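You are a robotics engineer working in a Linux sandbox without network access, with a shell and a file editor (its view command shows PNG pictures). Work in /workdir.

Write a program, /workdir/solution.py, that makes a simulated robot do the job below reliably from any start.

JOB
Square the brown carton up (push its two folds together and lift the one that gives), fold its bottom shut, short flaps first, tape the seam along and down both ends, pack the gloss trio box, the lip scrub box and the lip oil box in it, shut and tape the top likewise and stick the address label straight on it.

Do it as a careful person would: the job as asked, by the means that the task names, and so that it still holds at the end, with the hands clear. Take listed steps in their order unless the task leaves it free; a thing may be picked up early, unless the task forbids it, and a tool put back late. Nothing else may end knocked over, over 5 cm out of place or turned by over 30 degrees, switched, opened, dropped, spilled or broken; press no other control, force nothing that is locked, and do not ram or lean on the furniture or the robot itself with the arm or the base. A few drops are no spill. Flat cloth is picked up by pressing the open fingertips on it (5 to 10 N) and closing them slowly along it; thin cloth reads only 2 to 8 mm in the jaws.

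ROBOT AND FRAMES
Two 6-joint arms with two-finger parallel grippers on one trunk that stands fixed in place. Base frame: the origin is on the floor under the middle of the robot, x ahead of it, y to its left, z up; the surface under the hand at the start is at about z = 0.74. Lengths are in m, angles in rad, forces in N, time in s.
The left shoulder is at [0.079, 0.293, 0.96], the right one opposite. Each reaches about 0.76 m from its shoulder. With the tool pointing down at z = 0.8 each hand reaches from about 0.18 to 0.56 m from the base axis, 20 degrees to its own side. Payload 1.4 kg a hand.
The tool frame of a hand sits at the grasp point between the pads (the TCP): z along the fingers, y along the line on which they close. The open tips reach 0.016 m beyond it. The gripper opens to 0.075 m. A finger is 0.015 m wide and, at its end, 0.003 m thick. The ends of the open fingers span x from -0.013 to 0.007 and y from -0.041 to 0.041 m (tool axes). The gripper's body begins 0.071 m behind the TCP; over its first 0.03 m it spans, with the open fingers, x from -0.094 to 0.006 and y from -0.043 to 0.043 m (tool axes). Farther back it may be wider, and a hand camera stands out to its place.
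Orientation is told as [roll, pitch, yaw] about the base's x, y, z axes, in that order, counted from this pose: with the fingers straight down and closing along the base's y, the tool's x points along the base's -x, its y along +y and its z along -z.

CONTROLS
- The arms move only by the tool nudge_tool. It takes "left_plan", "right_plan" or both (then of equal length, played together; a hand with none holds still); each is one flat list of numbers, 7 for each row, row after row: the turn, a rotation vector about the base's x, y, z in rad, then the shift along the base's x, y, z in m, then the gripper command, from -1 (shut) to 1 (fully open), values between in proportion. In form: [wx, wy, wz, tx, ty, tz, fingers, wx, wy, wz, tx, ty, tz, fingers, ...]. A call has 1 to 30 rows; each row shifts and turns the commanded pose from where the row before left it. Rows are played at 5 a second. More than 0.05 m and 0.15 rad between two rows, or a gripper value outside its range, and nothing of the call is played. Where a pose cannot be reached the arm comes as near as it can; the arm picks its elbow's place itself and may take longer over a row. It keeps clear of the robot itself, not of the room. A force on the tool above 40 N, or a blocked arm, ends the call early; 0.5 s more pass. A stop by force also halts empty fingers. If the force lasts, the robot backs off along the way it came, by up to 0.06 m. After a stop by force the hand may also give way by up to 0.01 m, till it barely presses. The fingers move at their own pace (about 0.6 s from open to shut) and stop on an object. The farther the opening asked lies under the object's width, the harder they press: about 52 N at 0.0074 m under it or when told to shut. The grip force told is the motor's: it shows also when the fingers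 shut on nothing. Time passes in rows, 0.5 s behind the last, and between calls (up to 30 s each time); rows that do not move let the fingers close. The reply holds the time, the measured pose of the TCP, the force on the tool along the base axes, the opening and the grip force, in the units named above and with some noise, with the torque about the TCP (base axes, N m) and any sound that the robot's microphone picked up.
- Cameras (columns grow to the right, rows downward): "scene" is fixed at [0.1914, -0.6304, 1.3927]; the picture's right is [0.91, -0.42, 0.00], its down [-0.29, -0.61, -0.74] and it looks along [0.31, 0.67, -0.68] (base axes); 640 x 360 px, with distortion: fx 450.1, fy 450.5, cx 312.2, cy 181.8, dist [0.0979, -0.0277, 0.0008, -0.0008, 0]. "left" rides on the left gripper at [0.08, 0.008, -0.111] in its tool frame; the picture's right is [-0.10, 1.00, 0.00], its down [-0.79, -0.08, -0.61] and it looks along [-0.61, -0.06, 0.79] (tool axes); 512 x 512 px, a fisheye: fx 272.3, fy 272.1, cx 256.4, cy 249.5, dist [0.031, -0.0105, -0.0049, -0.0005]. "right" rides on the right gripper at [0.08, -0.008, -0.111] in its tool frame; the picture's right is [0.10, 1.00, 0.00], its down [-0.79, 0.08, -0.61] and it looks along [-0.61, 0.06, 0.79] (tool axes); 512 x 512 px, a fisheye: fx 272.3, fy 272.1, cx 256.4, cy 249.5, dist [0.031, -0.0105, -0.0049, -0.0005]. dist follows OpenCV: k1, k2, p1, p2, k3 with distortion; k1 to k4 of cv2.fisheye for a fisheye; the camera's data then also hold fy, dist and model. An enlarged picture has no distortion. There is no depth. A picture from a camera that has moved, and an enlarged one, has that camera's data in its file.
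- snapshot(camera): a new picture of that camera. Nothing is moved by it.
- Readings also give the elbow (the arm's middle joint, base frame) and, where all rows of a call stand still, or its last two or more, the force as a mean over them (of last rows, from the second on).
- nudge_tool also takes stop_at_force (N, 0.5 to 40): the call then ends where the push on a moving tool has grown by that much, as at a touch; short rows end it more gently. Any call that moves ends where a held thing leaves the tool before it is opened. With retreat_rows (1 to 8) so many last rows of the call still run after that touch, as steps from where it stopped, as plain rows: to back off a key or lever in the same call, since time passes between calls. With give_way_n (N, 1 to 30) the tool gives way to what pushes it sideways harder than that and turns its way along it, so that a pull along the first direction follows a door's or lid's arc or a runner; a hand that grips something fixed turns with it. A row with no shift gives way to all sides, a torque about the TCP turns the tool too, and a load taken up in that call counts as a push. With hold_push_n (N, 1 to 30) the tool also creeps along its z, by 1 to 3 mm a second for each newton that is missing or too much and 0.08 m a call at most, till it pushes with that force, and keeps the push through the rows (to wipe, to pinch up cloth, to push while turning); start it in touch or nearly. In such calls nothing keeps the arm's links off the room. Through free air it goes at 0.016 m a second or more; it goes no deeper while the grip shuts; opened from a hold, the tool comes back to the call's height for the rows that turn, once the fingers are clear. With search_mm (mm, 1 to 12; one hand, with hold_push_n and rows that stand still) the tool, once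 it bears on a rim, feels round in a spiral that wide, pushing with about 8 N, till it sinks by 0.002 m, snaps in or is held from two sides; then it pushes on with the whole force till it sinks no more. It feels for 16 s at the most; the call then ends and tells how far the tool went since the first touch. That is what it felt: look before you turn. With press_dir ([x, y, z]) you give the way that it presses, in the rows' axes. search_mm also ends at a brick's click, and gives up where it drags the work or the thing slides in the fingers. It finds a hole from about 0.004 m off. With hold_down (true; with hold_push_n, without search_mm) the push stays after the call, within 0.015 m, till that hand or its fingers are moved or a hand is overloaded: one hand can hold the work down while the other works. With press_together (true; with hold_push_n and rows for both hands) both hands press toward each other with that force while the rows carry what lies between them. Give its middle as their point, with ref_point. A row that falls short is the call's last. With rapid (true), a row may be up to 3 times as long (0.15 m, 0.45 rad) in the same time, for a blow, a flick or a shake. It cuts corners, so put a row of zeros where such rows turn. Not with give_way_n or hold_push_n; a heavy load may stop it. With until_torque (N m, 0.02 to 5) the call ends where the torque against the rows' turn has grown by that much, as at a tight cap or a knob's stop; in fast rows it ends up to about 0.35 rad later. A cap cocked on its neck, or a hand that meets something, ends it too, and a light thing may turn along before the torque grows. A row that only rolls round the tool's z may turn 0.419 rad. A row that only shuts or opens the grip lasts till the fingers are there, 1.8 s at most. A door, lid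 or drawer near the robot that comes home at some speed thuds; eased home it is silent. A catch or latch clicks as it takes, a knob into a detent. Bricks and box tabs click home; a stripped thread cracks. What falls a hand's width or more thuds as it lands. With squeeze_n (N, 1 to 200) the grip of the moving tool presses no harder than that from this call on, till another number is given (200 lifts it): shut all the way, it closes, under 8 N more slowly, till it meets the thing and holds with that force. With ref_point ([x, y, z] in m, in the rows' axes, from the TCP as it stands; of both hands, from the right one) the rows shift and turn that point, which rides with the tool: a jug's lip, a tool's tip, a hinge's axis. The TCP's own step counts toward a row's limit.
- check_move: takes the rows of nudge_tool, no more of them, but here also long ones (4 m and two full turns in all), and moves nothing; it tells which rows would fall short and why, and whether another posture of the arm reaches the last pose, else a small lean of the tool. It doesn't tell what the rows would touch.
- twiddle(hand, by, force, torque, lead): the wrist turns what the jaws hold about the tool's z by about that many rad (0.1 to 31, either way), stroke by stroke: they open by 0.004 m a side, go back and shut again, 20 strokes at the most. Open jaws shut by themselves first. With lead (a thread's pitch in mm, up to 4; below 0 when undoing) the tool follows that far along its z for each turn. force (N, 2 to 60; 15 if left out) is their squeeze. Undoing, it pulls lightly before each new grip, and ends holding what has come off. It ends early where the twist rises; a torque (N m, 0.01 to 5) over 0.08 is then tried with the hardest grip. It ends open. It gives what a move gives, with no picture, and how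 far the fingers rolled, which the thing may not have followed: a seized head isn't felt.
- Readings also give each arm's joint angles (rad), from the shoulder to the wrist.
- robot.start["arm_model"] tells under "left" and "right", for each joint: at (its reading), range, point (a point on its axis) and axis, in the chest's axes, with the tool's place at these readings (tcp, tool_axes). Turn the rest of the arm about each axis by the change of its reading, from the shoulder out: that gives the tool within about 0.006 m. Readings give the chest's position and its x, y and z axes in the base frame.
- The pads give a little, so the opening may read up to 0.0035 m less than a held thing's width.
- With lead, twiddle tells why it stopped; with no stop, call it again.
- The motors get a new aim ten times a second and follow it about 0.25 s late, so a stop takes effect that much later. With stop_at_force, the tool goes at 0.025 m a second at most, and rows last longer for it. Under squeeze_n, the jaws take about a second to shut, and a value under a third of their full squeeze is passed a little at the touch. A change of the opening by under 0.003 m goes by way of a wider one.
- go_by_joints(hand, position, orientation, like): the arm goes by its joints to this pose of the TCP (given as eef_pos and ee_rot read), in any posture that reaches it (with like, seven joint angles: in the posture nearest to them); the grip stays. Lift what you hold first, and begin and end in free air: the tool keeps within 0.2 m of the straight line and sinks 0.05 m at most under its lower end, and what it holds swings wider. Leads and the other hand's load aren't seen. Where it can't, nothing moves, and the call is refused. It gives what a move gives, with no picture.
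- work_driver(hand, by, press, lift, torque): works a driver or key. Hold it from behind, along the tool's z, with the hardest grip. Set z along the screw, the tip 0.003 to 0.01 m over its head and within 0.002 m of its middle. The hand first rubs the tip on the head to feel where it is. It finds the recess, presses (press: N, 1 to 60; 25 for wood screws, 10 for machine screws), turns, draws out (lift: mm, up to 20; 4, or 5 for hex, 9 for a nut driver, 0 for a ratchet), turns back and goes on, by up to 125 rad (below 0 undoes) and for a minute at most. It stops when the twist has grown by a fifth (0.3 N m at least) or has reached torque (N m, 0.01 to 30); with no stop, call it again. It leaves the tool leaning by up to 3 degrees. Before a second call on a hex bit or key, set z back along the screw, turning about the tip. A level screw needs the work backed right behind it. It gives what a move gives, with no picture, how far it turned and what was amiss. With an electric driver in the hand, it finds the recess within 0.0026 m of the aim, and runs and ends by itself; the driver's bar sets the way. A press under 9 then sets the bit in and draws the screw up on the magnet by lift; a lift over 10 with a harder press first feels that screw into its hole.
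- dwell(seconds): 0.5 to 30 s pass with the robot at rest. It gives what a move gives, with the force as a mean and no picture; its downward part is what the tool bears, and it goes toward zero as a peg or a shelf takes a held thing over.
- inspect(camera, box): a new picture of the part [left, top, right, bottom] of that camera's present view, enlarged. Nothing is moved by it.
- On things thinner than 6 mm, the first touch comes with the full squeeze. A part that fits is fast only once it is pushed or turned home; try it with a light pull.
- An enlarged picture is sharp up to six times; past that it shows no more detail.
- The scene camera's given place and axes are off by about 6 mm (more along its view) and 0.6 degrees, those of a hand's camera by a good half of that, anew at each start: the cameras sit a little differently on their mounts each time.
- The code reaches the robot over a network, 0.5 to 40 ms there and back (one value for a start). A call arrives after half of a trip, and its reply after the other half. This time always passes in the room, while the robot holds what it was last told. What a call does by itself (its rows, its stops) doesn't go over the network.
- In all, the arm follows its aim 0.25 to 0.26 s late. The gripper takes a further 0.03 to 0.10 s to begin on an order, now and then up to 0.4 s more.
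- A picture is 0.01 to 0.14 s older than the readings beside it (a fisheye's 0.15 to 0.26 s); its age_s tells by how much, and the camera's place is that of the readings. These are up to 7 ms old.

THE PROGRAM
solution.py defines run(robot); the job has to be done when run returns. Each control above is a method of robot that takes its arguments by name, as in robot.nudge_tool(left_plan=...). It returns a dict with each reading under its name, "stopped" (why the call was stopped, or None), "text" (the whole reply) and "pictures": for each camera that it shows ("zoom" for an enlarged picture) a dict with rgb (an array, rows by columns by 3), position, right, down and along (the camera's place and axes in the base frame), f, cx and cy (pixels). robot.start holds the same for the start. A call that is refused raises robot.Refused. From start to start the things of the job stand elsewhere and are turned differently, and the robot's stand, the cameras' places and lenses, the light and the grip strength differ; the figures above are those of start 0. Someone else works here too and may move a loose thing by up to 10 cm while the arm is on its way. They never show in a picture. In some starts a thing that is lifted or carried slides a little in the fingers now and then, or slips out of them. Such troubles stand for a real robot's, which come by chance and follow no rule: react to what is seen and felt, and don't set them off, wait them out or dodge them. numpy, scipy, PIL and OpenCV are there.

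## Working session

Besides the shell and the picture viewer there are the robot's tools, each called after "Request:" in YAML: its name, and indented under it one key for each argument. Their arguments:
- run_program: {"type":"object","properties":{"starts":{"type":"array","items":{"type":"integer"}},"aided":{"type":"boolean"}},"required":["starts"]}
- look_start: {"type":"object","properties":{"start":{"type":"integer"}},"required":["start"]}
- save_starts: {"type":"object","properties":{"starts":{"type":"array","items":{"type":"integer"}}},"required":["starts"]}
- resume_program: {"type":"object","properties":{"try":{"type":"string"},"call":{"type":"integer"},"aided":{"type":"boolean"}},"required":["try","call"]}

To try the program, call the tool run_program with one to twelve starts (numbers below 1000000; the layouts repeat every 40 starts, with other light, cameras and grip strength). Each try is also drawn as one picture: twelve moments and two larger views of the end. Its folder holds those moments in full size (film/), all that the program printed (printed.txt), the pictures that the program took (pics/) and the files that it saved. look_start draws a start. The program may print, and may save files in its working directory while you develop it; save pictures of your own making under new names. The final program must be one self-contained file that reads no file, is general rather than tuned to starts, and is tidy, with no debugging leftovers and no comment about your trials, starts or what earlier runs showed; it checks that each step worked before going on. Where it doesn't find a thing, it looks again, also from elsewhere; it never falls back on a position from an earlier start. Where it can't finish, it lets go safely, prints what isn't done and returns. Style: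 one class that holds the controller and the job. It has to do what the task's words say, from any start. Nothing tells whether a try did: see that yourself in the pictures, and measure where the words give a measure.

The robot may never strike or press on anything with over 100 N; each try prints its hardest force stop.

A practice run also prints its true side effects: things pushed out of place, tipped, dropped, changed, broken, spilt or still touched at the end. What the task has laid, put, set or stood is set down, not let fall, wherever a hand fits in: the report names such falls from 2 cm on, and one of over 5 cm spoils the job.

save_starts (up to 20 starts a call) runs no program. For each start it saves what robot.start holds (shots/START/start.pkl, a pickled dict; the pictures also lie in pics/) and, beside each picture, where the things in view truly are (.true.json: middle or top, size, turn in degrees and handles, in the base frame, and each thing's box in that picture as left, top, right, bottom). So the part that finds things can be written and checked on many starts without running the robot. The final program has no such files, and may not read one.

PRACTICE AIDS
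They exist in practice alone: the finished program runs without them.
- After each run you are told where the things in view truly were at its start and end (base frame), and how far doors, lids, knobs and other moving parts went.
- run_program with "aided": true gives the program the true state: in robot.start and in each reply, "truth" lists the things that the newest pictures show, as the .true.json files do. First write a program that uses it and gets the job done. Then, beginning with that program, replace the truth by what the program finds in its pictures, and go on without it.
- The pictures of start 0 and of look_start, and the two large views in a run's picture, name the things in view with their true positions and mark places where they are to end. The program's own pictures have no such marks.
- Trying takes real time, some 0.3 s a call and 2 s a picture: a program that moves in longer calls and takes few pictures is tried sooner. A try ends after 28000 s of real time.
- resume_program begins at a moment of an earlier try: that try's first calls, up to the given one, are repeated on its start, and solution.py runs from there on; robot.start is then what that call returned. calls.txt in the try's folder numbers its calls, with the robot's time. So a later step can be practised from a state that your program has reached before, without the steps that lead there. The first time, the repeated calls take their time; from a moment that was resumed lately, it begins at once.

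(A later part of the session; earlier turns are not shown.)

```bash
cd /workdir; cat src/e_job.py
```

```text
    # ------------------------------------------------------------ handling things

    def free_spot(self, wish, needs, margin, ignore=(), avoid=None, reach=1):
        """The place nearest to the wish, within the left arm's reach, where the balls `needs` find room on the table."""
        spots = at_height(wish, TABLE + .03) + square_grid(25, .01).reshape(-1, 3)
        centres, radii = spots[:, None] + needs[:, :3], needs[:, 3]
        gaps = [(box_gap(box, centres) - radii).min(1) for name, box in self.room.items()
                if not name.startswith(('table', *ignore))]
        gaps += [ball_gap((centres, radii), avoid)] if avoid else []
        lack = np.maximum(-np.min(gaps, 0), 0) + np.maximum(length((spots - ARMS['left'].root)[:, :2]) - reach, 0)
        return spots[np.argmin(length((spots - wish) * (2, 1, 0)) + 10 * lack + 99 * ~self.on_table(spots, margin))]

    def ease_of(self, h, name, grasps):
        box = self.room[name]
        return self.rate(h, [[on(box, grasp, .07), on(box, grasp)] for grasp in grasps], (name,)).max()

    def pick(self, h, name, grasps, *goals):
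        """Takes the thing by the grasp that suits it best, also at the goals, and lifts it."""
        for _ in range(4):
            box = self.room[name]
            grasp = self.choose(h, grasps, lambda grasp: [on(at, grasp, lift) for at in (box, *goals) for lift in (.06, 0)], (name,))
            self.go(h, on(box, grasp, .07))
            moved_by = self.recognize(name, [self.snap(h)])
            if moved_by is None:
                self.locate(name, h)
            elif moved_by < .025:
                break
        else:
            raise Trouble(f'the {name} is not where it was seen')
        box = self.room[name]
        self.move({h: on(box, grasp, .04)})
        self.settle(h)
        self.move({h: on(box, grasp)}, .05)
        self.jaws(h, -1)
        if abs(self.width(h) + .002 - 2 * (HANDLE if name == 'tape gun' else box).half[1]) > .007:
            raise Trouble(f'the {name} is not in the jaws')
        self.hold(h, name, self.room.pop(name), grasp)
        self.move({h: on(box, self.held[h].grasp, .06)}, .05)
        self.check_hold(h)

    def hold(self, h, name, origin, grasp):
        balls = balls_of(name)
        self.held[h] = Load(name, origin, grasp._replace(grip=-1),
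                            np.c_[(balls[:, :3] - grasp.p) @ grasp.R, balls[:, 3]], GUN_WEIGHT if name == 'tape gun' else .6)

    def check_hold(self, h):
        if self.width(h) < .01:
            (name, origin, grasp, _, _), (p, R) = self.held[h], self.pose(h)[:2]
            self.held[h] = None
            self.room[name] = Box(at_height(p - R @ grasp.R.T @ grasp.p, origin.c[2]), yawed(yaw_of(R @ grasp.R[0])), origin.half)
            raise Trouble(f'the {name} has slipped out of the jaws')

    def set_down(self, h, goal):
        """Lowers what is held from just over its place till it bears, and opens the jaws a little."""
        name, _, grasp, _, weight = self.held[h]
        self.check_hold(h)
        self.trim(h)
        self.move({h: on(goal, grasp, .02)}, .06)
        self.check_hold(h)
        if self.lag(h)[2] < -.014:
            raise Trouble(f'the {name} meets something on its way down')
        self.trim(h)
        self.move({h: [on(goal, grasp, -.004), on(goal, grasp, -.006, -EZ * weight)]}, .03, rest=2)
        self.held[h], self.room[name] = None, goal
        self.target[h] = self.target[h]._replace(wrench=np.zeros(6))
        self.jaws(h, -1)
        self.jaws(h, opening(self.width(h) + (.03 if name == 'tape gun' else .013)))

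    def put(self, h, goal):
        self.go(h, on(goal, self.held[h].grasp, .06), .6)
        self.set_down(h, goal)
        self.move({h: shifted(self.wanted(h), EZ * .07)})

    def slide(self, name, goal, holds, force):
        """Presses fingertips on the thing and draws it to the goal."""
        box = self.room[name]
        self.meet({h: finger_on(h, box, holds[h], .035) for h in holds})
        self.move({h: [finger_on(h, box, holds[h]), finger_on(h, box, holds[h], 0, -EZ * force)] for h in holds}, .04)
        for share in np.linspace(0, 1, int(apart(box, goal) / .05) + 2)[1:]:
            self.move({h: finger_on(h, between(box, goal, share), holds[h], 0, -EZ * force) for h in holds}, .06)
            for h in holds:
                self.trim(h, [EZ])
        self.move({h: [finger_on(h, goal, holds[h]), finger_on(h, goal, holds[h], .04)] for h in holds})
        self.room[name] = goal

    def rake(self, name):
        """Draws a box that lies too far off toward the left arm."""
        box = self.room[name]
        ways = heading(yaw_of(HANDY - box.c) + vec(0, 15, -15, 30, -30, 45, -45, 60, -60)[:, None])
        swept = corners(box) + ways[:, None, None] * np.linspace(.03, .1, 5)[:, None, None]
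        gaps = [box_gap(solid, swept).min((1, 2)) for other, solid in self.room.items() if other not in (name, 'table')]
        way = ways[np.argmax(np.minimum(np.min(gaps, 0), .02) - np.arange(len(ways)) * .0008)]
        goal = box._replace(c=box.c + way * .09)
        point = -way @ box.R
        point = point * .55 / np.abs(point / box.half).max() + EZ * box.half[2]
        hold = self.choose('left', holds_at([point]), lambda hold: [
            finger_on('left', box, hold, .035), finger_on('left', box, hold), finger_on('left', goal, hold)], (name,))
        self.slide(name, goal, {'left': hold}, 3.5)

    def shift_box(self, name, reach, avoid=None):
        """Carries a box to a free spot within that reach; one that cannot be grasped is only drawn nearer."""
        if self.ease_of('left', name, grasps_on(name, LEANING)) < .25:
            return self.rake(name)
        spot = self.free_spot(HANDY, np.array([[0, 0, 0, .07]]), .05, (name,), avoid, reach)
        self.pick('left', name, grasps_on(name, LEANING))
        grasp, azimuth = self.held['left'].grasp, yaw_of(spot - ARMS['left'].root)
        goals = [Box(at_height(spot, TABLE + THINGS[name].half[2]), yawed(azimuth + yaw + flip), THINGS[name].half)
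                 for yaw in (0, 20, -20, 45, -45, 70, -70) for flip in symmetries(name)]
        self.put('left', self.choose('left', goals, lambda goal: [on(goal, grasp, .06), on(goal, grasp, .02)]))

    def park(self, name):
        """Sees to it that a box lies out of the carton's way."""
        for _ in range(5):
            if (box_gap(self.locate(name, 'left'), self.zone[0]) - self.zone[1]).min() > -.01:
                return
            self.shift_box(name, .56, self.zone)

    def fetch(self, name):
        """Takes a box from straight above, first bringing it to where that can be done."""
        for _ in range(6):
            self.locate(name, 'left')
            if self.ease_of('left', name, grasps_on(name, UPRIGHT)) > .4:
                return self.pick('left', name, grasps_on(name, UPRIGHT))
            self.shift_box(name, .43)
        raise Trouble(f'the {name} does not come within reach')

    # ------------------------------------------------------------ getting ready

    def survey(self):
        """Finds the table and the things on it, and gauges the arms."""
        self.room = dict(FIXTURES, unseen=block((.6, 0, TABLE), (.45, 1, .1)))
        views = self.overview(GLANCES)
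        self.gauge_wood(views)
        self.chart_room(views)
        self.find('flat carton', views)
        gauges = [view for h in HANDS for view in self.gauge(h, self.room['flat carton'].c, 8)]
        self.calibrate(gauges, True)
        views += gauges
        self.calibrate(views, False)
        self.chart_room(views)
        for name in (*BOXES, 'label feeder', 'tape gun'):
            self.find(name, views)
        del self.room['unseen']
        self.gun_home = self.locate('tape gun', 'right')
        self.rest('right')
        self.locate('label feeder', 'left')

    def make_room(self):
        """Chooses the places for the work and takes the boxes out of them."""
        loose, flat, feeder = (*BOXES, 'flat carton'), self.room['flat carton'], self.room['label feeder']
        way_to_label = feeder.c - feeder.R[:, 1] * vec(.1, .15, .2)[:, None], np.zeros(3)
        for work, (wish, yaw, balls, margin, reach) in WORK.items():
            balls = np.c_[balls[:, :3] @ yawed(yaw).T, balls[:, 3]]
            wish = self.spots[wish].c if wish in WORK else vec(*wish, 0)
            spot = self.free_spot(wish, balls, margin, loose, way_to_label if work == 'long flaps' else None, reach)
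            self.spots[work] = Box(at_height(spot, flat.c[2]), yawed(yaw), flat.half)
        zone = [(self.spots[work], WORK[work].balls) for work in WORK]
        zone += [(between(flat, self.spots['squaring'], share), FLAT_BALLS) for share in (.2, .4, .6, .8)]
        zone += [(self.spots['long flaps'], np.array([[0, .15, 0, .09]]))]
        self.zone = np.vstack([box.c + balls[:, :3] @ box.R.T for box, balls in zone]), np.hstack([balls[:, 3] for _, balls in zone])
        for name in sorted(BOXES, key=lambda name: length(self.room[name].c - ARMS['left'].root)):
            self.park(name)

    def lay_flat(self):
        """Slides the flat carton to its place, with a fold toward each hand."""
        for tries in range(5):
            flat, goal = self.locate('flat carton', *HANDS), self.spots['squaring']
            if apart(flat, goal) < .025 + .005 * tries:
                return
            options = {h: holds_at([vec(k * x, y, .002) for x in (.16, .11, .06, -.06) for y in (0, -.09, .09)])
                       for h, k in zip(HANDS, (-1, 1))}
            places = [between(flat, goal, share) for share in (0, .5, 1)]
            holds = self.choose_pair(options, lambda h, hold: [finger_on(h, flat, hold, .035)]
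                                     + [finger_on(h, box, hold) for box in places], ('flat carton',))
            self.slide('flat carton', goal, holds, 5)
        raise Trouble('the flat carton does not come to its place')

    # ------------------------------------------------------------ the carton

    def square(self):
        """Pushes the folds together, lifts the right one and holds the tube over-folded till it has set square."""
        if self.carton and self.carton.skew < 9:
            return
        if self.carton and self.carton.skew > 80:
            c, R, _, _ = self.carton
            self.carton, self.room = None, {name: box for name, box in self.room.items() if not name.startswith('carton')}
            self.room['flat carton'] = Box(at_height(c, TABLE + .007), yawed(yaw_of(R[:, 0])), THINGS['flat carton'].half)
        if self.carton is None:
            self.lay_flat()
            self.set_carton(lying(self.room['flat carton'], 88))
        u, w, start = self.carton.R[:, 0], -self.carton.R[:, 2], 90 - self.carton.skew
        base = at_height(self.carton.c - u * .08 * sin(self.carton.skew), TABLE) - w * .01
        level = {h: 0 for h in HANDS}

        def left(lean, out=0, lift=0, force=None):
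            p = base - u * (.113 + out) + EZ * (lift + level['left'])
            return tip(p, turn(-w * lean * DEG) @ frame_zx(-EZ, -w), -1, force)

        def right(angle, lean, out=0, lift=0, force=None):
            p = base + u * (.114 + out) + mix(u, EZ, angle) * .16 + EZ * (lift + level['right'] - .003)
            return tip(p, turn(w * lean * DEG) @ frame_zx(-EZ, u), -1, force)

        def squeeze(push, angle, left_lean, right_lean):
            """Pushes the folds together; tells how much farther apart they stay than those of a tube at that angle."""
            way = unit(u * .22 + mix(u, EZ, angle) * .16)
            self.move({'left': left(left_lean, 0, 0, push * way - EZ * 3), 'right': right(angle, right_lean, 0, 0, -push * way)},
                      .08, .4)
            return (self.lag('left') - self.lag('right')) @ way

        left_lean, right_lean = np.interp(start, (22, 93), (25, 42)), np.interp(start, (0, 75), (20, 0))
        flat = start < 8
        start = 0 if flat else start
        self.meet({'left': left(left_lean, .015, .04), 'right': right(start, right_lean, .018, .04)})
        self.move({'left': left(left_lean, .011, 0, -EZ * 2.5), 'right': right(start, right_lean, .015, 0, -EZ * 2.5 * flat)}, .04, rest=2)
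        for h in HANDS if flat else ():
            level[h] = -self.lag(h)[2] + (.0005 if h == 'right' else 0)
        self.move({'right': right(start, right_lean, .015, .002)})
        base = base - u * .011
        self.move({'right': right(start, right_lean, -.002, .001, -u * 2)}, .04)
        if flat:
            squeeze(15, 0, 25, 20)
            stretch = squeeze(15, 22, 25, 15)
            for push in (22, 26):
                if (give := stretch - .0007 * (push - 15) - squeeze(push, 22, 25, 15)) > .0025:
                    break
            else:
                squeeze(10, 0, 25, 20)
                squeeze(0, 0, 25, 20)
                raise Trouble('neither fold gives')
            if give > .04:
                raise Trouble('a hand has slipped off its fold')
        for push, angle, left_lean, right_lean in ((9, 45, 30, 10), (6, 75, 35, 0), (5, 93, 42, 0)):
            if angle >= min(start, 93):
                squeeze(push, angle, left_lean, right_lean)
        force = 9 * mix(u, EZ, 70)
        self.move({'left': left(42, 0, 0, force - EZ * 3), 'right': right(97, 0, 0, 0, -force)}, .08)
        self.move({'left': [left(38, .03, .06), left(25, .12, .19)]})
        self.move({'right': [right(angle, 0, 0, 0, -7 * mix(u, EZ, steep)) for angle, steep in ((118, 75), (139, 80))]}, .06)
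        self.wait(7)
        self.move({'right': [right(118, 0, 0, 0, -2 * mix(u, EZ, 75)), right(100, 0, .005), right(80, 0, .015),
                             right(80, 0, .03, .045)]}, .08)
        states = [lying(Box(base + w * .01 + u * .08, np.c_[u, w, EZ], None), skew) for skew in (0, 35, 62, 87)]
        self.set_carton(states[0])
        self.see_carton(states[1:], skew=10)
        if abs(self.carton.skew) > 20:
            raise Trouble('the carton does not stay square')

    def lead_carton(self, goal):
        """Pinches one of the upper long flaps and leads the carton to the goal.

        One that lies is first tipped up in the loose jaws, till the flap is in line with them, and then stood on its end.
        """
        start, lies, paths = self.carton, int(self.carton.R[2, 2] < .5), []
        for tilt in (20, 30, 40) if lies else (0,):
            tilts = [tipped(start, tilt * share) for share in (0, .5, 1)]
            stages = [settled(between(tilts[-1], goal, share)) for share in np.linspace(0, 1, 6)]
            for grasp in flap_pinches(start):
                first, *up = [on(state, grasp)._replace(R=tilts[-1].R @ grasp.R) for state in tilts]
                paths.append([shifted(first, start.R[:, 2] * .032), first, *up,
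                              *[on(state, grasp, .005 + .005 * lies, EZ * lies) for state in stages], on(goal, grasp), on(goal, grasp, .05)])
        scores = np.array([np.minimum(self.rate(h, [ways[:2] for ways in paths], ('arm',), .006), self.rate(h, paths, ('carton', 'arm')))
< truncated lines 263-516 >
            wish = root + heading(azimuth) * min(length((gun.c - root)[:2]), .41) + R[:, 0] * .045
            spot = self.free_spot(wish, np.c_[GUN_BALLS[:, :3] @ R.T, GUN_BALLS[:, 3] + .03], .07, ('tape gun',))
            self.shift_gun(Box(at_height(spot, gun.c[2]), R, gun.half))
        self.pick('right', 'tape gun', gun_grasps(-1))

    def put_gun_back(self):
        gun = self.locate('tape gun', 'right')
        for _ in range(3):
            if apart(gun, self.gun_home) < .03:
                return self.rest('right')
            gun = self.shift_gun(self.gun_home)
        raise Trouble('the tape gun does not come back to its place')

    def gun_way(self, along, over, pitch, force=None):
        """The roller that far along the seam from its middle and over the carton's top, the gun's nose pitched down."""
        ahead, grasp = -self.carton.R[:, 0], self.held['right'].grasp
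        nose, up = -mix(ahead, EZ, pitch), mix(EZ, -ahead, pitch)
        return tip(self.carton.c + ahead * along + EZ * (TOP + over), np.c_[nose, up, np.cross(nose, up)] @ grasp.R, -1,
                   force, (ROLLER - grasp.p) @ grasp.R)

    def beside_gun(self, options, way_of, places):
        """The option for the left hand that leaves most room for the gun at these places."""
        return self.choose_pair({'left': options, 'right': [None]}, lambda h, option: [
            way_of(option) if h == 'left' else self.gun_way(*place) for place in places], ('carton',))['left']

    def hold_long_flaps(self):
        """Presses both long flaps shut with the open left hand, near the seam's far end."""
        u, f, _ = self.carton.R.T
        p = self.carton.c + EZ * TOP - u * .06
        R = self.beside_gun([frame_zy(mix(-EZ, u, lean), f * k) for lean in (40, 35, 45, 30) for k in (1, -1)],
                            lambda R: tip(p + EZ * .004, R, .3), [(-.07, .012, 76), (-.025, .012, 80)])
        self.arrive('left', tip(p + EZ * .075, R, 1))
        hold = tip(p + EZ * .004, R, .3, -EZ * 16)
        self.move({'left': [tip(p + EZ * .045, R, 1), tip(p + EZ * .025, R, .6, -EZ * 10), hold]}, .03)
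        if self.lag('left')[2] < -.014:
            raise Trouble('the long flaps do not go down')
        self.set_flaps('long', 90)
        return hold

    def hold_beside_seam(self):
        """Takes the left hand off the seam's far end and sets it beside the part that is taped."""
        u, f, _ = self.carton.R.T
        self.move({'left': [shifted(self.wanted('left'), shift) for shift in (-u * .01, EZ * .03 - u * .045)]}, .05)
        p = self.carton.c + EZ * TOP + f * .06 + u * .03
        R = self.beside_gun(fan(u * .5 - f * .5 - EZ, f), lambda R: poke(p, R, -EZ),
                            [(-.025, .012, 80), (.03, .012, 62), (.07, .012, 47), (.113, .012, 40), (.125, -.05, 50)])
        self.arrive('left', poke(p + EZ * .03, R, -EZ))
        hold = poke(p, R, -EZ, -EZ * 10)
        self.move({'left': [poke(p, R, -EZ), hold]}, .04)
        return hold

    def roll_on(self, hold, along, over, pitch, push=None, pull=0):
        """One step with the gun, pushing against the carton and pulling on the tape; tells where the roller has got to."""
        ahead = -self.carton.R[:, 0]
        force = np.zeros(3) + pull + (0 if push is None else push)
        way = self.gun_way(along, over, pitch, force)
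        self.move({'right': way, 'left': hold._replace(force=hold.force - ahead * max(force @ ahead, force @ ahead / 2))}, .04, .3)
        self.check_hold('right')
        lag = self.lag('right', way.at)
        if length(lag) > .045:
            raise Trouble('the tape gun is held up')
        self.trim('right', [] if push is None else [unit(push)], way.at)
        return along - lag @ ahead, over - lag[2]

    def lay_tape(self):
        """Rolls the tape up one end, along the seam and down the other end, and cuts it."""
        ahead, hold = -self.carton.R[:, 0], self.hold_long_flaps()
        for along in (-.165, -.15, -.138):
            self.roll_on(hold, along, -.043, 72)
        wall = self.roll_on(hold, -.1255, -.043, 72, ahead * 7)[0]
        for over, push in ((-.033, 7), (-.023, 7), (-.013, 7), (-.003, 4)):
            self.roll_on(hold, wall, over, 72, ahead * push, EZ * 1.2)
        for past in (.021, .025, .03):
            self.roll_on(hold, wall, .01, 72, ahead, EZ * 2)
            self.roll_on(hold, wall + .004, .02, 72, None, EZ + ahead * .5)
            self.roll_on(hold, wall + past - .004, .018, 72, None, ahead)
            if self.roll_on(hold, wall + past, .012, 72, -EZ * 5, ahead * 1.5)[1] > 0:
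                break
            self.roll_on(hold, wall, -.003, 72, ahead * 2, EZ * 1.2)
        else:
            raise Trouble('the roller does not get over the edge of the carton')
        for along, pitch in ((-.097, 74), (-.083, 75), (-.065, 77), (-.045, 79), (-.025, 80)):
            self.roll_on(hold, along + wall + .1255, .012, pitch, -EZ * 7, ahead * 1.5)
        hold = self.hold_beside_seam()
        for along, pitch in ((0, 72), (.028, 63), (.05, 54), (.07, 47), (.09, 42)):
            along, top = self.roll_on(hold, along + wall + .1255, .012, pitch, -EZ * 7, ahead * 1.5)
        for aim in np.arange(along + .006, wall + .265, .006):
            along, over = self.roll_on(hold, aim, top, 40, -EZ * np.interp(aim - wall, (.235, .26), (5, 7)), ahead * 1.5)
            if over < top - .009:
                break
        self.heard, least = '', along - .015
        for depth in (.024, .036, .048, .06):
            along, over = self.roll_on(hold, max(along, least), min(top - depth, over), 40, -ahead * 5, -EZ)
        for pitch in (48, 56, 64, 72):
            if 'snap' not in self.heard:
                along, over = self.roll_on(hold, along, top - .06, pitch, -ahead * 3, -EZ)
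        if 'snap' not in self.heard:
            raise Trouble('the tape is not cut')
        self.bias['right'] = np.zeros(6)
        self.move({'right': self.gun_way(along + .022, top - .058, 48)}, .06)
        self.move({'left': [self.wanted('left'), shifted(self.wanted('left'), EZ * .04)]})
        self.set_flaps('short', 90)
        self.rest('left')
        self.move({'right': [self.gun_way(along + .035, top - .045, 48), self.gun_way(along + .035, .05, 55)]}, .08)

    def tape(self):
        """Tapes the upper end, once more if the tape has gaps, and lays the gun down."""
        passes = 0
        while self.carton.flaps[0, 2:].min() < 72 or not self.is_taped():
            if passes == 3:
                if self.carton.flaps[0, 2:].min() < 72:
                    raise Trouble('the tape does not hold the flaps')
                print('Not done: the tape has gaps.')
                break
            passes += 1
            self.rest('left')
            self.take_gun()
            self.go('right', self.gun_way(-.18, -.03, 72), .6)
            self.see_gun_in_hand()
            self.move({'right': self.gun_way(-.175, -.036, 72)}, .04)
            self.settle('right')
            self.lay_tape()
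            self.put('right', self.held['right'].origin)
            self.see_carton([self.carton._replace(flaps=vec(STAGES[-2], self.carton.flaps[1]))], flaps=(.1, .1, 6, 6))
        self.set_flaps('long', 90)

    # ------------------------------------------------------------ packing and labelling

    def pack(self, name):
        """Lays a box in the carton; the hand passes the flaps' rim with its broad palm first, then with its camera."""
        if length(self.room[name].c - self.carton.c) < .15 and self.is_packed(name):
            del self.room[name]
            return
        self.place_carton('packing')
        self.rest('right')
        self.fetch(name)
        grasp, (across, over), half = self.held['left'].grasp, STOWAGE[name], THINGS[name].half
        c, R, _, _ = self.carton
        lean_axis, rim = np.cross(unit(at_height(c - ARMS['left'].root, 0)), EZ), c[2] + .05 + FLAP

        def goal_of(option):
            return Box(c + R @ vec(0, across, over + half[2] - .0465), R @ yawed(option[1]), half)

        def path(option):
            last = on(goal_of(option), grasp, .02)
            return [Way(at_height(last.p + last.R[:, 0] * ahead - R[:, 1] * across * inward, max(rim + height, last.p[2])),
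                        turn(lean_axis * option[0] * share * DEG) @ last.R)
                    for height, ahead, inward, share in ((.055, .01, .5, 1), (-.02, .02, .5, .5), (-.075, .02, .5, 0),
                                                         (-.088, -.008, .3, 0), (-.125, -.008, 0, 0))]

        option = self.choose('left', list(product((0, 10, 20, 30), symmetries(name))), path, ('carton',))
        ways = path(option)
        self.arrive('left', ways[0], .6)
        self.check_hold('left')
        try:
            self.move({'left': ways[1:3]}, .08)
            if self.lag('left')[2] < -.014:
                raise Trouble('the hand meets the rim of the carton')
            self.trim('left')
            self.move({'left': ways[3:]}, .06)
            self.set_down('left', goal_of(option))
        finally:
            ways = [on(goal_of(option), grasp._replace(grip=None), .02)] + ways[:0:-1]
            self.move({'left': [way for way in ways if way.p[2] > self.pose('left').p[2]] + path(option)[:1]})
        if not self.is_packed(name):
            raise Trouble(f'the {name} is not seen in the carton')
        del self.room[name]
        self.see_carton()

    def label(self):
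        """Takes the label off its feeder by the free end, lays it on the carton's top and presses it down."""
        self.rest('right')
        feeder = self.locate('label feeder', 'left')

        def pinch(R, back, lift=0, grip=0):
            return tip(feeder.c + feeder.R @ (LABEL.c - EY * (.043 + back)) + EZ * lift, feeder.R @ R, grip)

        def lay(R, angle, lift=0):
            edge = place.c + place.R[:, 0] * .057
            return tip(edge + mix(-place.R[:, 0], EZ, angle) * .1 + EZ * lift, place.R @ yawed(-90) @ R, -1)

        place = Box(self.carton.c + self.carton.R @ vec(0, .032, TOP), self.carton.R, THINGS['label'].half)
        R = self.choose('left', [frame_zy(mix(EY, -EZ, pitch), EZ * k) for pitch in (27, 22, 33) for k in (1, -1)],
                        lambda R: [pinch(R, .04), pinch(R, 0), pinch(R, 0, .09), lay(R, 42, .05), lay(R, 5)],
                        ('label feeder', 'carton upper'))
        self.go('left', pinch(R, .045))
        self.move({'left': pinch(R, .03)}, .04)
        self.settle('left')
        self.move({'left': [pinch(R, 0), pinch(R, -.002, .007, -.5)]}, .03)
        self.jaws('left', -1)
        self.move({'left': [pinch(R, -back, lift, -1) for back, lift in ((.003, .02), (.01, .05), (.02, .09), (0, .15))]}, .04)
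        self.move({'left': lay(R, 42, .06)}, .08, .4)
        self.settle('left')
        for angle, lift in ((42, .015), (36, 0), (20, 0), (5, 0)):
            self.move({'left': lay(R, angle, lift)}, .03)
            self.trim('left', [] if lift else [EZ])
        u, f, _ = place.R.T
        Q = self.choose('right', fan(f * .5 - u * .3 - EZ, f), lambda Q: [
            poke(place.c + u * along + EZ * lift, Q, -EZ) for along, lift in ((.01, .04), (.01, 0), (.04, 0))], ('carton upper',))

        def dab(along, across):
            p = place.c + u * along + f * across
            return [poke(p + EZ * .02, Q, -EZ), poke(p, Q, -EZ), poke(p, Q, -EZ, -EZ * 6)]

        self.arrive('right', shifted(dab(.01, 0)[0], EZ * .02))
        self.move({'right': dab(.01, 0)}, .04)
        self.jaws('left', -.7)
        self.move({'left': [shifted(self.wanted('left'), shift) for shift in (-u * .03, EZ * .04 - u * .06)]}, .03)
        self.rest('left')
        last = dab(.01, 0)
        for spot in ((.042, .02), (.042, -.02), (-.012, -.02), (-.012, .02), (-.043, .02), (-.043, -.02)):
            self.move({'right': last[1::-1] + dab(*spot)}, .06, rest=2)
            last = dab(*spot)
        self.move({'right': last[1::-1] + [shifted(last[0], EZ * .03)]})
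        self.check_label(place)

    def check_label(self, place):
        self.room['label'] = place
        for h in ('right', 'left', 'right'):
            off = self.recognize('label', [self.look(h, corners(place), (0, 40), ['label'])])
            if off is not None and abs(wrap(yaw_of(self.room['label'].R[:, 0] @ place.R), 180)) < 5:
                return
        if off is None:
            raise Trouble('the label is not seen on the carton')
        print('Not done: the label does not lie straight.')

    # ------------------------------------------------------------ the job

    def steps(self):
        def shut(end):
            return [(f"fold the {end}'s short flaps", self.fold_short_flaps), (f"fold the {end}'s long flaps", self.fold_long_flaps),
                    (f'tape the {end}', self.tape)]

        return [('find the things', self.survey), ('make room', self.make_room), ('square the carton up', self.square),
                ('stand the carton bottom up', self.stand_up), *shut('bottom'),
                ('turn the carton over', self.turn_over),
                *[(f'pack the {name}', lambda name=name: self.pack(name)) for name in BOXES], *shut('top'),
                ('put the tape gun back', self.put_gun_back), ('stick the label on', self.label)]

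    def withdraw(self):
        """Backs the hands off, puts back what they hold and brings them to rest."""
        for h in HANDS:
            with suppress(Trouble):
                if self.held[h]:
                    self.check_hold(h)
            self.stay(h, -1 if self.held[h] else opening(self.width(h) + .012))
            p, R = self.pose(h)[:2]
            with suppress(Trouble):
                self.jaws(h, self.target[h].grip)
                if self.clearance(h, self.target[h].q, ignore=('arm',)) < .02:
                    self.move({h: Way(p + EZ * .04 - R[:, 2] * .03, R)}, .06)
        for h in sorted(HANDS, key=lambda h: bool(self.held[h])):
            with suppress(Trouble):
                if self.held[h]:
                    self.put(h, self.held[h].origin)
                self.rest(h)

    def attempt(self, name, step):
        for _ in range(4):
            try:
                step()
                return True
            except (Trouble, self.robot.Refused) as trouble:
                print(f'Trying to {name}: {trouble}.')
            self.withdraw()
            if any(self.held.values()):
                break
            if self.carton:
                with suppress(Trouble):
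                    self.see_carton([self.carton._replace(flaps=vec(stage, self.carton.flaps[1])) for stage in STAGES], 6, 12)
        return False

    def work(self):
        steps = self.steps()
        while steps and self.attempt(*steps[0]):
            steps.pop(0)
        self.withdraw()
        if steps:
            print('Not done:', '; '.join(name for name, _ in steps))


def run(robot):
    Packer(robot).work()
```

```bash
cd /workdir; sed -n 250,520p src/e_job.py
```

```text
        """Pinches one of the upper long flaps and leads the carton to the goal.

        One that lies is first tipped up in the loose jaws, till the flap is in line with them, and then stood on its end.
        """
        start, lies, paths = self.carton, int(self.carton.R[2, 2] < .5), []
        for tilt in (20, 30, 40) if lies else (0,):
            tilts = [tipped(start, tilt * share) for share in (0, .5, 1)]
            stages = [settled(between(tilts[-1], goal, share)) for share in np.linspace(0, 1, 6)]
            for grasp in flap_pinches(start):
                first, *up = [on(state, grasp)._replace(R=tilts[-1].R @ grasp.R) for state in tilts]
                paths.append([shifted(first, start.R[:, 2] * .032), first, *up,
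                              *[on(state, grasp, .005 + .005 * lies, EZ * lies) for state in stages], on(goal, grasp), on(goal, grasp, .05)])
        scores = np.array([np.minimum(self.rate(h, [ways[:2] for ways in paths], ('arm',), .006), self.rate(h, paths, ('carton', 'arm')))
                           - np.linspace(0, .3, len(paths)) + .2 * (h == 'left') * (1 - lies) for h in HANDS])
        if scores.max() < -.35:
            raise Trouble('the hands find no way to lead the carton')
        hand, best = np.unravel_index(scores.argmax(), scores.shape)
        h, ways = HANDS[hand], [way._replace(grip=None) for way in paths[best]]
        self.rest(OTHER[h])
        self.arrive(h, paths[best][0])
        self.move({h: ways[1]}, .06)
        if lies:
            self.jaws(h, -.3)
            self.move({h: ways[2:4]}, .08)
        self.jaws(h, -1)
        self.move({h: ways[4:-2]}, .08, .4)
        self.trim(h, [EZ])
        self.move({h: ways[-2]}, .04)
        self.jaws(h, 0)
        self.move({h: ways[-1]})
        self.set_carton(goal)
        self.see_carton([start] + [between(start, goal, .5)] * (1 - lies), skew=2 if start.flaps.max() > 60 else 6)

    def place_carton(self, work):
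        """Sees to it that the carton stands at the place for that work."""
        for _ in range(5):
            goal = settled(self.carton._replace(c=self.spots[work].c, R=self.spots[work].R))
            if apart(*[Box(carton.c, carton.R, vec(.11, .08, 0)) for carton in (self.carton, goal)]) < .025:
                return
            self.lead_carton(goal)
        raise Trouble('the carton does not come to its place')

    def stand_up(self):
        if self.carton.R[2, 2] < .5:
            self.square()
        self.place_carton('short flaps')

    def roll_path(self, axis, most, after, h, grasp):
        """One hand's waypoints for a quarter turn of the carton about the axis, which runs from left to right.

        The hand turns along by `most`. The fingertips bear beside the carton's middle, toward the side that is to come up,
        so that its weight helps it round.
        """
        before, (lean, flip, pitch) = self.carton, grasp
        swing = wrap(yaw_of(after.R @ (axis @ before.R)) - yaw_of(axis))

        def way(angle, out=0, lift=0, push=0):
            across = heading(yaw_of(axis) + swing * angle / 90)
            inward, front = across if h == 'left' else -across, np.cross(EZ, across)
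            height = (before.c[2] - TABLE) * cos(angle) + (after.c[2] - TABLE) * sin(angle)
            middle = at_height(before.c + (after.c - before.c) * angle / 90, TABLE + height + lift)
            ahead = mix(front, -EZ, pitch + min(angle, most))
            R = frame_zx(mix(inward, ahead, lean), -ahead * flip)
            p = middle - mix(front, -EZ, angle) * .022 - mix(EZ, front, angle) * BOARD - inward * (.08 + BOARD + out)
            return poke(p, R, inward, push * inward)._replace(grip=.1)

        return ([way(0, .04, .02), way(0, .015), way(0), way(0, push=7)]
                + [way(angle, 0, .025, 7) for angle in range(0, 91, 15)] + [way(90, 0, .002, 7), way(90), way(90, .035)])

    def roll(self):
        """Takes the carton by its long walls between both hands and tips it forward by a quarter turn."""
        axis, options, plans = -self.carton.R[:, 1] * np.sign(self.carton.R[1, 1]), {}, []
        for h in HANDS:
            grasps = list(product((40, 47, 33, 54), (1, -1), (25, 15, 35, 5, 45, 55, 65)))
            scores = self.rate(h, [self.roll_path(axis, 0, self.carton, h, grasp)[2:3] for grasp in grasps], ('arm',), .01)
            options[h] = [grasp for grasp, score in zip(grasps, scores) if score > min(.4, scores.max() - .2)]
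        for most, yaw, spot in product((90, 77, 64), (-106, -112, -100), (self.spots['short flaps'], self.spots['long flaps'])):
            states = [settled(self.carton._replace(c=spot.c, R=yawed(yaw - yaw_of(axis)) @ turn(-axis * angle * DEG) @ self.carton.R))
                      for angle in (90, 0, 180)]
            path = partial(self.roll_path, axis, most, states[0])
            score, grasps = self.rate_pair(options, path, ('carton',))
            plans.append((score - (90 - most) * .005, grasps, path, states))
            if score > .25:
                break
        score, grasps, path, states = max(plans, key=lambda plan: plan[0])
        if score < -.4:
            raise Trouble('the hands find no way to turn the carton')
        paths = {h: path(h, grasps[h]) for h in HANDS}
        self.meet({h: paths[h][0] for h in HANDS})
        self.move({h: paths[h][1] for h in HANDS})
        self.settle(*HANDS)
        for first, last, speed in ((2, 4, .04), (4, 12, .15), (12, 14, .06)):
            self.move({h: paths[h][first:last] for h in HANDS}, speed, .7)
        self.set_carton(faced_up(states[0]))
        self.see_carton([faced_up(state) for state in states[1:]])

    def turn_over(self):
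        """Gives the carton quarter turns till it stands on its taped end."""
        for _ in range(5):
            if self.carton.R[2, 2] > .5 and self.carton.flaps[1].min() > 60:
                return self.spread_long_flaps()
            self.roll()
        raise Trouble('the carton does not turn over')

    def flap_point(self, kind, h, angle, out, radius):
        """A point that far outside the inner face of the upper flap on that hand's side; a radius below 0 is on its wall."""
        inward, face = self.flap_axes(kind, h, angle)
        half, height = (.11, .0465) if kind == 'short' else (.08, .05)
        return self.carton.c + EZ * height - inward * half + mix(EZ, inward, angle) * radius - face * out

    def flap_way(self, kind, h, R, angle, out=0, force=None, radius=.064):
        """Shut fingers on the outside of that flap."""
        return poke(self.flap_point(kind, h, angle, BOARD + out, radius), R, self.flap_axes(kind, h, angle)[1], force)

    def flap_axes(self, kind, h, angle):
        """The way into the carton from that flap's wall, and the way in which the flap folds at that angle."""
        inward = (self.carton.R[:, 0] if kind == 'short' else -self.carton.R[:, 1]) * (1 if h == 'left' else -1)
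        return inward, mix(inward, -EZ, angle)

    def set_flaps(self, kind, angle, hands=HANDS):
        flaps = self.carton.flaps.copy()
        flaps[0, [FLAP_OF[kind][h] for h in hands]] = angle
        self.set_carton(self.carton._replace(flaps=flaps))

    def fold_pair(self, kind, usual):
        """Folds two flaps down one after the other, while the other hand backs the opposite wall; tells whether they went."""
        upright = [h for h in ('right', 'left') if self.carton.flaps[0, FLAP_OF[kind][h]] < 38]
        if not upright:
            return True

        def push(h, R, *where):
            return self.flap_way(kind, h, R, *where)

        def back(h, R, out=0, force=None):
            return push(h, R, 0, out, force, -.02)

        def ready(h, R):
            return push(h, R, min(self.carton.flaps[0, FLAP_OF[kind][h]] + 6, 0), .025)

        def path(h, R):
            work, wait = [ready(h, R), push(h, R, 0), push(h, R, 90)], [back(h, R, .025)] + [back(h, R, .005)] * 2
            return work + wait if h == 'right' else wait + work

        options = {}
        for h in HANDS:
            inward = self.flap_axes(kind, h, 0)[0]
            along = np.cross(EZ, inward)
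            away = along * np.sign(along @ (self.carton.c - ARMS[h].root))
            options[h] = [R for k in (0, .6, 1.2) for R in fan(inward * .9 + away * k - EZ, along, (13,), (0, 180, 30, -30, 150, 210))]
        Rs = self.choose_pair(options, path, ('carton upper ' + kind,))
        self.meet({h: ready(h, Rs[h]) if h == upright[0] else back(h, Rs[h], .025) for h in HANDS})
        for h in upright:
            other, R, size, angle = OTHER[h], Rs[h], usual, -6
            self.move({h: ready(h, R), other: back(other, Rs[other], .025)})
            self.settle(*HANDS)
            bias = dict(self.bias)
            self.move({h: push(h, R, 0), other: back(other, Rs[other])}, .06)
            for rounds in range(1, 10):
                aim = min(angle + 20, 90)
                inward, face = self.flap_axes(kind, h, aim)
                force = size * (face - mix(EZ, inward, aim) * .15 * cos(aim))
                self.move({h: push(h, R, aim, 0, force), other: back(other, Rs[other], 0, -inward * (force @ inward))}, .05)
                lag = (self.lag(h) - inward * (self.lag(other) @ inward)) @ face
                size, angle = np.clip(size + 150 * lag, usual * .5, usual * 1.6), np.clip(aim - lag / .064 / DEG, 0, aim + 5)
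                if aim == 90 and angle > 79 or angle < 8 * (rounds - 2):
                    break
                self.trim(h, [face])
                self.trim(other, [inward])
            self.wait(4 if angle > 70 else .5)
            self.bias = bias
            back_off = [push(h, R, 65, 0, size * .3 * self.flap_axes(kind, h, 65)[1]), push(h, R, 40, .005)] if angle > 40 else []
            back_off += [push(h, R, 15 * (angle > 15), .02, None, .07), push(h, R, 0, .025)]
            self.move({h: back_off, other: [back(other, Rs[other])] * (len(back_off) - 1) + [back(other, Rs[other], .025)]}, .08)
            if angle < 70:
                return False
            self.set_flaps(kind, 50, [h])
        return True

    def spread_long_flaps(self):
        """Bends both long flaps a little outward, since one that leans inward locks the short flaps."""
        def pull(h, R, angle, out=0, size=0, radius=.064):
            face = self.flap_axes('long', h, angle)[1]
            return poke(self.flap_point('long', h, angle, -out, radius), R, -face, -size * face)

        def path(h, R):
            return [pull(h, R, 0, .025, 0, .11), pull(h, R, 0, .025), pull(h, R, -30)]

        u = self.carton.R[:, 0]
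        options = {h: [R for lean in (0, 15, 30, 42) for R in fan(
            mix(-EZ, u * np.sign(u @ (self.carton.c - ARMS[h].root)), lean), u, (10,), (0, 180, 30, -30, 150, 210))] for h in HANDS}
        Rs = self.choose_pair(options, path, ('carton upper long',))
        self.meet({h: path(h, Rs[h])[0] for h in HANDS})
        self.move({h: [pull(h, Rs[h], 0, .025), pull(h, Rs[h], 0), pull(h, Rs[h], -15, 0, 4.5), pull(h, Rs[h], -30, 0, 7)]
                   for h in HANDS}, .05)
        self.wait(3)
        self.move({h: [pull(h, Rs[h], -15, 0, 2)] + path(h, Rs[h])[1::-1] for h in HANDS}, .06)
        self.set_flaps('long', -8)
        self.see_carton()

    def sink_short_flaps(self):
        """Presses both short flaps far into the carton, so that they spring back no farther than level."""
        def push(h, option, angle, out=0, force=None):
            steeper = np.cross(self.flap_axes('short', h, 0)[0], -EZ) * np.interp(angle, (110, 160), (0, 13)) * DEG
            way = self.flap_way('short', h, turn(steeper) @ option[0], angle, out, force, .062)
            return shifted(way, self.carton.R[:, 1] * option[1])

        options, sizes = {}, {h: 6 for h in HANDS}
        for h in HANDS:
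            inward = self.flap_axes('short', h, 0)[0]
            options[h] = list(product(fan(mix(-EZ, inward, 22) + self.carton.R[:, 1] * .1, -inward, (10,)), (0, -.035)))
        chosen = self.choose_pair(options, lambda h, option: [push(h, option, angle) for angle in (20, 90, 115, 140, 155)],
                                  ('carton upper short',), .01)
        self.meet({h: push(h, chosen[h], 30, .02) for h in HANDS})
        for angle in (45, 60, 75, 90, 105, 120, 135, 147, 158):
            faces = {h: self.flap_axes('short', h, angle)[1] for h in HANDS}
            share = min((angle - 45) / 40, 1)
            self.move({h: push(h, chosen[h], angle, 0, share * sizes[h] * faces[h]) for h in HANDS}, .04)
            for h in HANDS:
                sizes[h] = np.clip(sizes[h] + 200 * share * self.lag(h) @ faces[h], 3, 12)
                self.trim(h, [faces[h]])
        self.wait(10)
        self.move({h: [push(h, chosen[h], angle, out, size * self.flap_axes('short', h, angle)[1]) for angle, out, size in
                       ((135, 0, 4), (112, 0, 2), (85, 0, 0), (50, .02, 0), (20, .03, 0))] for h in HANDS}, .07)
        self.set_flaps('short', 90)

    def fold_short_flaps(self):
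        if self.carton.flaps[0, 2:].max() > 6 or abs(self.carton.skew) > 9:
            self.place_carton('long flaps')
            self.spread_long_flaps()
        self.place_carton('short flaps')
        if not self.fold_pair('short', 6):
            self.see_carton()
            self.place_carton('long flaps')
            self.spread_long_flaps()
            raise Trouble('a short flap does not go down')
        for _ in range(2):
            self.sink_short_flaps()
            self.see_carton(flaps=(10, 10, 3, 3))
            if self.carton.flaps[0, :2].min() > 86:
                return
        if self.carton.flaps[0, :2].min() < 78:
            raise Trouble('the short flaps do not stay down')

    def fold_long_flaps(self):
        if self.carton.flaps[0, 2:].max() < 20:
            if self.carton.flaps[0, :2].min() < 78:
                self.fold_short_flaps()
            self.place_carton('long flaps')
        if not self.fold_pair('long', 9):
            raise Trouble('a long flap does not go down')
        self.see_carton(flaps=(3, 3, 10, 10))
        if self.carton.flaps[0, 2:].min() < 38:
            raise Trouble('the long flaps spring back too far')

    # ------------------------------------------------------------ taping

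    def shift_gun(self, goal):
        self.pick('right', 'tape gun', gun_grasps(1), goal)
        self.put('right', goal)
        return self.locate('tape gun', 'right')

    def take_gun(self):
        """Takes the gun as it is held for taping, first turning it on the table if that grasp is out of reach."""
        gun, root = self.locate('tape gun', 'right'), ARMS['right'].root
        if self.ease_of('right', 'tape gun', gun_grasps(-1)) < .3:
            azimuth = yaw_of(gun.c - root) - 6
            R = yawed(azimuth + 78)
            wish = root + heading(azimuth) * min(length((gun.c - root)[:2]), .41) + R[:, 0] * .045
            spot = self.free_spot(wish, np.c_[GUN_BALLS[:, :3] @ R.T, GUN_BALLS[:, 3] + .03], .07, ('tape gun',))
            self.shift_gun(Box(at_height(spot, gun.c[2]), R, gun.half))
        self.pick('right', 'tape gun', gun_grasps(-1))
```

```bash
cd /workdir; cat src/bb_things.py
```

```text
# ---------------------------------------------------------------- the things

# Half the size of a thing that stands on the table, its colours, its coloured rectangles, the turns at which it is sought,
# and a function that gives its edges and solids for an eye; all in its own frame.
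Thing = namedtuple('Thing', 'half colours marks turns shape')
# A level rectangle of one colour; a framed one has another colour all round it.
Mark = namedtuple('Mark', 'colour middle half framed', defaults=(True,))


def block(centre, half):
    return Box(vec(*centre), np.eye(3), vec(*half))


def flat_shape(eye):
    """Edges and creases of the flat carton; x runs from the fold under its upper short wall to the other fold."""
    def at(x, y):
        return vec(x, y, min((x + .19) / .16, 1) * .0056)

    edges = [edge(at(.19, -.048), at(.19, .048), EX, STEP), edge(at(-.03, -.045), at(-.03, .045), EX, LINE)]
    for k in (1, -1):
        edges += [edge(at(.188, k * .052), at(.188, k * .128), EX, STEP),
                  edge(at(-.187, k * .0465), at(-.033, k * .0465), EY, LINE),
                  edge(at(-.027, k * .05), at(.187, k * .05), EY, LINE),
                  edge(at(-.03, k * .055), at(-.03, k * .125), EX, LINE)]
        facing = (eye[1] * k - .13) / eye[2]
        if facing < 0:
            edges += [edge(at(-.027, k * .13), at(.187, k * .13), EY * k, STEP),
                      edge(at(-.187, k * .1265), at(-.033, k * .1265), EY * k, STEP)]
        else:
            edges += [edge(vec(-.187, k * .13, -.007), vec(.027, k * .13, -.007), EY * k, STEP)]
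        if facing > .3:
            edges += [edge(at(-.027, k * .13), at(.187, k * .13), -EY * k, STEP)]
    height = -.007 * (eye[0] < -.19)
    return joined(edges + [edge(vec(-.189, -.125, height), vec(-.189, .125, height), -EX, STEP)]), []


def plain_box(colour, *half):
    box = block((0, 0, 0), half)
    return Thing(box.half, [colour], [Mark(colour, (0, 0, z), half[:2]) for z in (half[2], -half[2])],
                 np.arange(-90, 90, 9) * (.5 if half[0] == half[1] else 1), lambda eye: (edges_of([box], .007), [box]))


ROLLER, ROLL, GUN_WEIGHT = vec(.141, -.05, 0), vec(.036, .009, 0), 4.5
HANDLE = block((-.0915, -.017, 0), (.0615, .0105, .017))
GUN_EDGES = joined([circle(ROLL + EZ * .024, .052, 40), circle(ROLL + EZ * .0243, .036, 32),
                    circle(ROLL + EZ * .028, .0134, 12), circle(ROLLER + EZ * .025, .012, 12), edges_of([HANDLE], .009)])
GUN_BALLS = np.array([[x, -.017, 0, .019] for x in (-.14, -.11, -.08, -.05)]
                     + [[*(ROLL + heading(a) * .026), .032] for a in range(0, 360, 60)]
                     + [[x, y, z, .012] for x, y in ((.141, -.05), (.118, -.034), (.1, -.02)) for z in (-.018, .018)])
LABEL = block((0, -.026, .0375), (.038, .057, .0002))
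FEEDER = block((0, .004, 0), (.06, .055, .037))
BOXES = ('gloss trio box', 'lip scrub box', 'lip oil box')
THINGS = {
    'flat carton': Thing(vec(.19, .13, .007), ['card'], [Mark('card', (0, 0, 0), (.19, .13))], range(-88, 90, 4), flat_shape),
    'gloss trio box': plain_box('pink', .0525, .025, .013),
    'lip oil box': plain_box('yellow', .0475, .016, .016),
    'lip scrub box': plain_box('green', .026, .026, .02),
    'tape gun': Thing(vec(.154, .063, .029), ['red', 'tape', 'black'],
                      [Mark('red', (.036, .009, .026), (.034, .034)), Mark('red', (-.09, -.017, .015), (.06, .012))],
                      range(-180, 180, 6), lambda eye: (GUN_EDGES, [HANDLE, block(ROLL, (.04, .04, .022))])),
    'label feeder': Thing(vec(.06, .085, .038), ['white', 'black'],
                          [Mark('white', LABEL.c, LABEL.half[:2]), Mark('black', (0, .045, .037), (.055, .011), False)]
                          + [Mark('black', (x, 0, .037), (.009, .05), False) for x in (-.05, .05)],
                          range(-90, 90, 6), lambda eye: (edges_of([LABEL, FEEDER], .009), [LABEL, FEEDER])),
    'label': plain_box('white', .057, .038, .0002),
    'table': Thing(vec(.36, .6, 0), [], [Mark('wood', (0, 0, 0), (.36, .6), False)], range(-60, 60, 2), None),
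    'leaflet': Thing(vec(.21, .03, 0), [], [Mark('white', (0, .03, 0), (.21, .03)), Mark('wood', (0, -.015, 0), (.21, .015), False)],
                     range(-21, 22, 3), None)}

# The set-up carton: the middle of its walls; its axes, along its long walls, across them and along the tube; how far
# it is off square; and the angles of the two short and the two long flaps, at the upper and at the lower end.
Carton = namedtuple('Carton', 'c R skew flaps')
BOARD, FLAP, TOP = .0035, .08, .0535
# The flap that each hand folds.
FLAP_OF = {'short': {'right': 0, 'left': 1}, 'long': {'left': 2, 'right': 3}}
# The angles of an end's flaps at the stages of shutting it.
STAGES = OPEN, *_ = (0, 0, 0, 0), (50, 50, 0, 0), (86, 86, 0, 0), (88, 88, 52, 52), (90, 90, 90, 90)


def panels(carton):
    """The carton's walls and flaps, by name."""
    (u, f, w), found = carton.R.T, {}
    across, square = mix(f, u, carton.skew), mix(u, -f, carton.skew)
    for i, (middle, inward) in enumerate(((u * .11, -square), (u * -.11, square), (across * .08, -f), (across * -.08, f))):
        kind, width, height = ('short', .08, .0465) if i < 2 else ('long', .11, .05)
        side = np.cross(w, inward)
        found[f'carton wall {i}'] = Box(carton.c + middle - inward * BOARD / 2, np.stack([inward, side, w], 1),
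                                        vec(BOARD / 2, width + .002, height))
        for end, out, angle in zip(('upper', 'lower'), (w, -w), carton.flaps[:, i]):
            along, face = mix(out, inward, angle), mix(inward, -out, angle)
            found[f'carton {end} {kind} flap {i}'] = Box(
                carton.c + middle + out * height + along * FLAP / 2 - face * BOARD / 2,
                np.stack([face, side, along], 1), vec(BOARD / 2, width - .002, FLAP / 2))
    return found


def settled(carton):
    """The carton, set down on the table."""
    lowest = min(box.c[2] - np.abs(box.R[2]) @ box.half for box in panels(carton).values())
    return carton._replace(c=carton.c + EZ * (TABLE - lowest))


def lying(flat, skew):
    """The tube that the flat carton makes when its lower wall stays in place; its bottom counts as the upper end."""
    u, w, _ = flat.R.T
    return settled(Carton(flat.c - u * .08 * (1 - sin(skew)), np.c_[u, EZ, -w], skew, np.zeros((2, 4))))


def tipped(carton, angle):
    """The lying carton, tipped up about the far rim of its lower wall."""
    rim, tilt = carton.c - carton.R @ vec(0, .08, .13), turn(-carton.R[:, 0] * angle * DEG)
    return carton._replace(c=rim + tilt @ (carton.c - rim), R=tilt @ carton.R)


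def faced_up(carton):
    """A standing carton with the end that is on top as its upper end and its long axis pointing to the right."""
    c, R, skew, flaps = carton
    if R[2, 2] < -.5:
        R, skew, flaps = R * vec(1, -1, -1), -skew, flaps[::-1, [0, 1, 3, 2]]
    if R[2, 2] > .5 and R[:, 0] @ heading(-60) < 0:
        R, flaps = R * vec(-1, -1, 1), flaps[:, [1, 0, 3, 2]]
    return Carton(c, R, skew, flaps)


def on(box, grasp, lift=0, force=None):
    """The waypoint for a grasp that is given in the frame of the box."""
    return Way(box.c + box.R @ grasp.p + EZ * lift, box.R @ grasp.R, grasp.grip, force)


def between(a, b, share):
    """The box or carton a, part of the way to b."""
    return a._replace(c=a.c + (b.c - a.c) * share, R=turn(turn_of(b.R @ a.R.T) * share) @ a.R)


def apart(a, b):
    """How far the farthest corner of a box lies from where it was."""
    return length(corners(a) - corners(b)).max()


def finger_on(h, box, hold, lift=0, force=None):
    """Shut fingers on a point of the box, leaning away from their arm's root and rolled as the hold tells."""
    point, lean, roll = hold
    p = box.c + box.R @ point
    out = unit(at_height(p - ARMS[h].root, 0))
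    return poke(p + EZ * lift, frame_zx(mix(-EZ, out, lean), -out) @ yawed(roll), -EZ, force)


def holds_at(points):
    return [(point, lean, roll) for point in points for lean in (10, 25, 38, 48, -12, -28) for roll in (0, 45, -45, 90, -90)]


def balls_of(name):
    """The balls that cover a thing that is carried, in its own frame."""
    return GUN_BALLS if name == 'tape gun' else np.c_[corners(block((0, 0, 0), THINGS[name].half - .008)), [.008] * 8]


def symmetries(name):
    """The turns that leave a small box as it was."""
    return range(0, 360, 90 if THINGS[name].half[0] == THINGS[name].half[1] else 180)


def grasps_on(name, leans):
    """The ways to take a small box across its width, in its own frame."""
    half = THINGS[name].half
    return [Way(EZ * max(.024 - half[2], half[2] - .004), frame_zy(mix(-EZ, heading(yaw), lean), heading(yaw + 90)), 1)
            for lean in leans for yaw in symmetries(name)]


def flap_pinches(carton):
    """The ways to pinch one of the carton's upper long flaps, in its own frame."""
    pinches = []
    for along, lean, side, flip in product((0, -.045, .045), (0, -15, 15, -30, 30, -45, 45, -60, 60), (1, -1), (1, -1)):
        flap = mix(EZ, -EY * side, carton.flaps[0, 2 + (side < 0)])
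        R = frame_zy(mix(-flap, EX, lean), np.cross(flap, EX) * flip)
        pinches.append(Way(vec(along, .0815 * side, .05) + flap * .062, R, .4))
    return pinches


def gun_grasps(side):
    """The ways to take the gun's handle: with the hand's camera toward the nose (-1) or away from it (1)."""
    return [Way(vec(-.045, -.017, -.004), frame_zy(mix(-EZ, EX, lean), EY * side), .6)
            for lean in ((15, 20, 10) if side < 0 else (0, 10, 20, 30, -10, 40))]


# Balls that cover the flat carton, and these with the room that squaring it up takes.
FLAT_BALLS = np.array([[x, y, 0, .06] for x in np.linspace(-.15, .15, 5) for y in (-.09, 0, .09)])
SQUARING_BALLS = np.vstack([FLAT_BALLS, [[-.225, y, 0, .07] for y in (-.085, .085)], [[-.28, .045, .04, .07], [.2, 0, 0, .07]]])
ACROSS, ASLANT = -90, -32
# Where a kind of work is best done: a place or that of other work, the carton's yaw, balls that cover the room that it takes,
# the least distance from the table's edge, and the greatest from the left arm's root.
Work = namedtuple('Work', 'wish yaw balls margin reach')
WORK = {'squaring': Work((.41, -.14), ACROSS, SQUARING_BALLS, .11, 1),
        'short flaps': Work((.39, -.01), ACROSS, np.array([[0, 0, 0, .17]]), .095, 1),
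        'long flaps': Work((.42, -.04), ASLANT, np.array([[0, 0, 0, .19]]), .13, 1),
        'packing': Work('short flaps', ACROSS, np.array([[x, y, 0, .06] for x in (-.075, .075) for y in (-.045, .045)]), .085, .445)}
# The table, as far as it might reach, and the robot's own trunk.
FIXTURES = {'table': block((.6, 0, TABLE - .1), (1, 2, .1)), 'trunk': block((-.025, 0, .86), (.197, .425, .025)),
            'mast': block((-.1, 0, 1.3), (.08, .08, .5))}
# Where the left hand works most easily.
HANDY = vec(.35, .26, TABLE)
# The leans of the hand that packs a box, and of the hand that only moves it.
UPRIGHT = (0, 4, -4)
LEANING = UPRIGHT + (15, -15, 25, -25, 35, -35, 45, -45)
# Where each box lies in the carton: across it, and over its floor.
STOWAGE = {'gloss trio box': (-.028, 0), 'lip scrub box': (-.034, .026), 'lip oil box': (.034, 0)}
# Azimuth and pitch of the pictures that give the overview.
GLANCES = {'left': ((-40, 3), (-45, 44), (0, 14), (-10, 44)), 'right': ((-35, 8), (-25, 42), (20, 34), (45, 5))}
FURTHER_GLANCES = {'left': ((-70, 25), (-25, 25), (15, 0)), 'right': ((-5, 15), (50, 25), (75, 0))}
```

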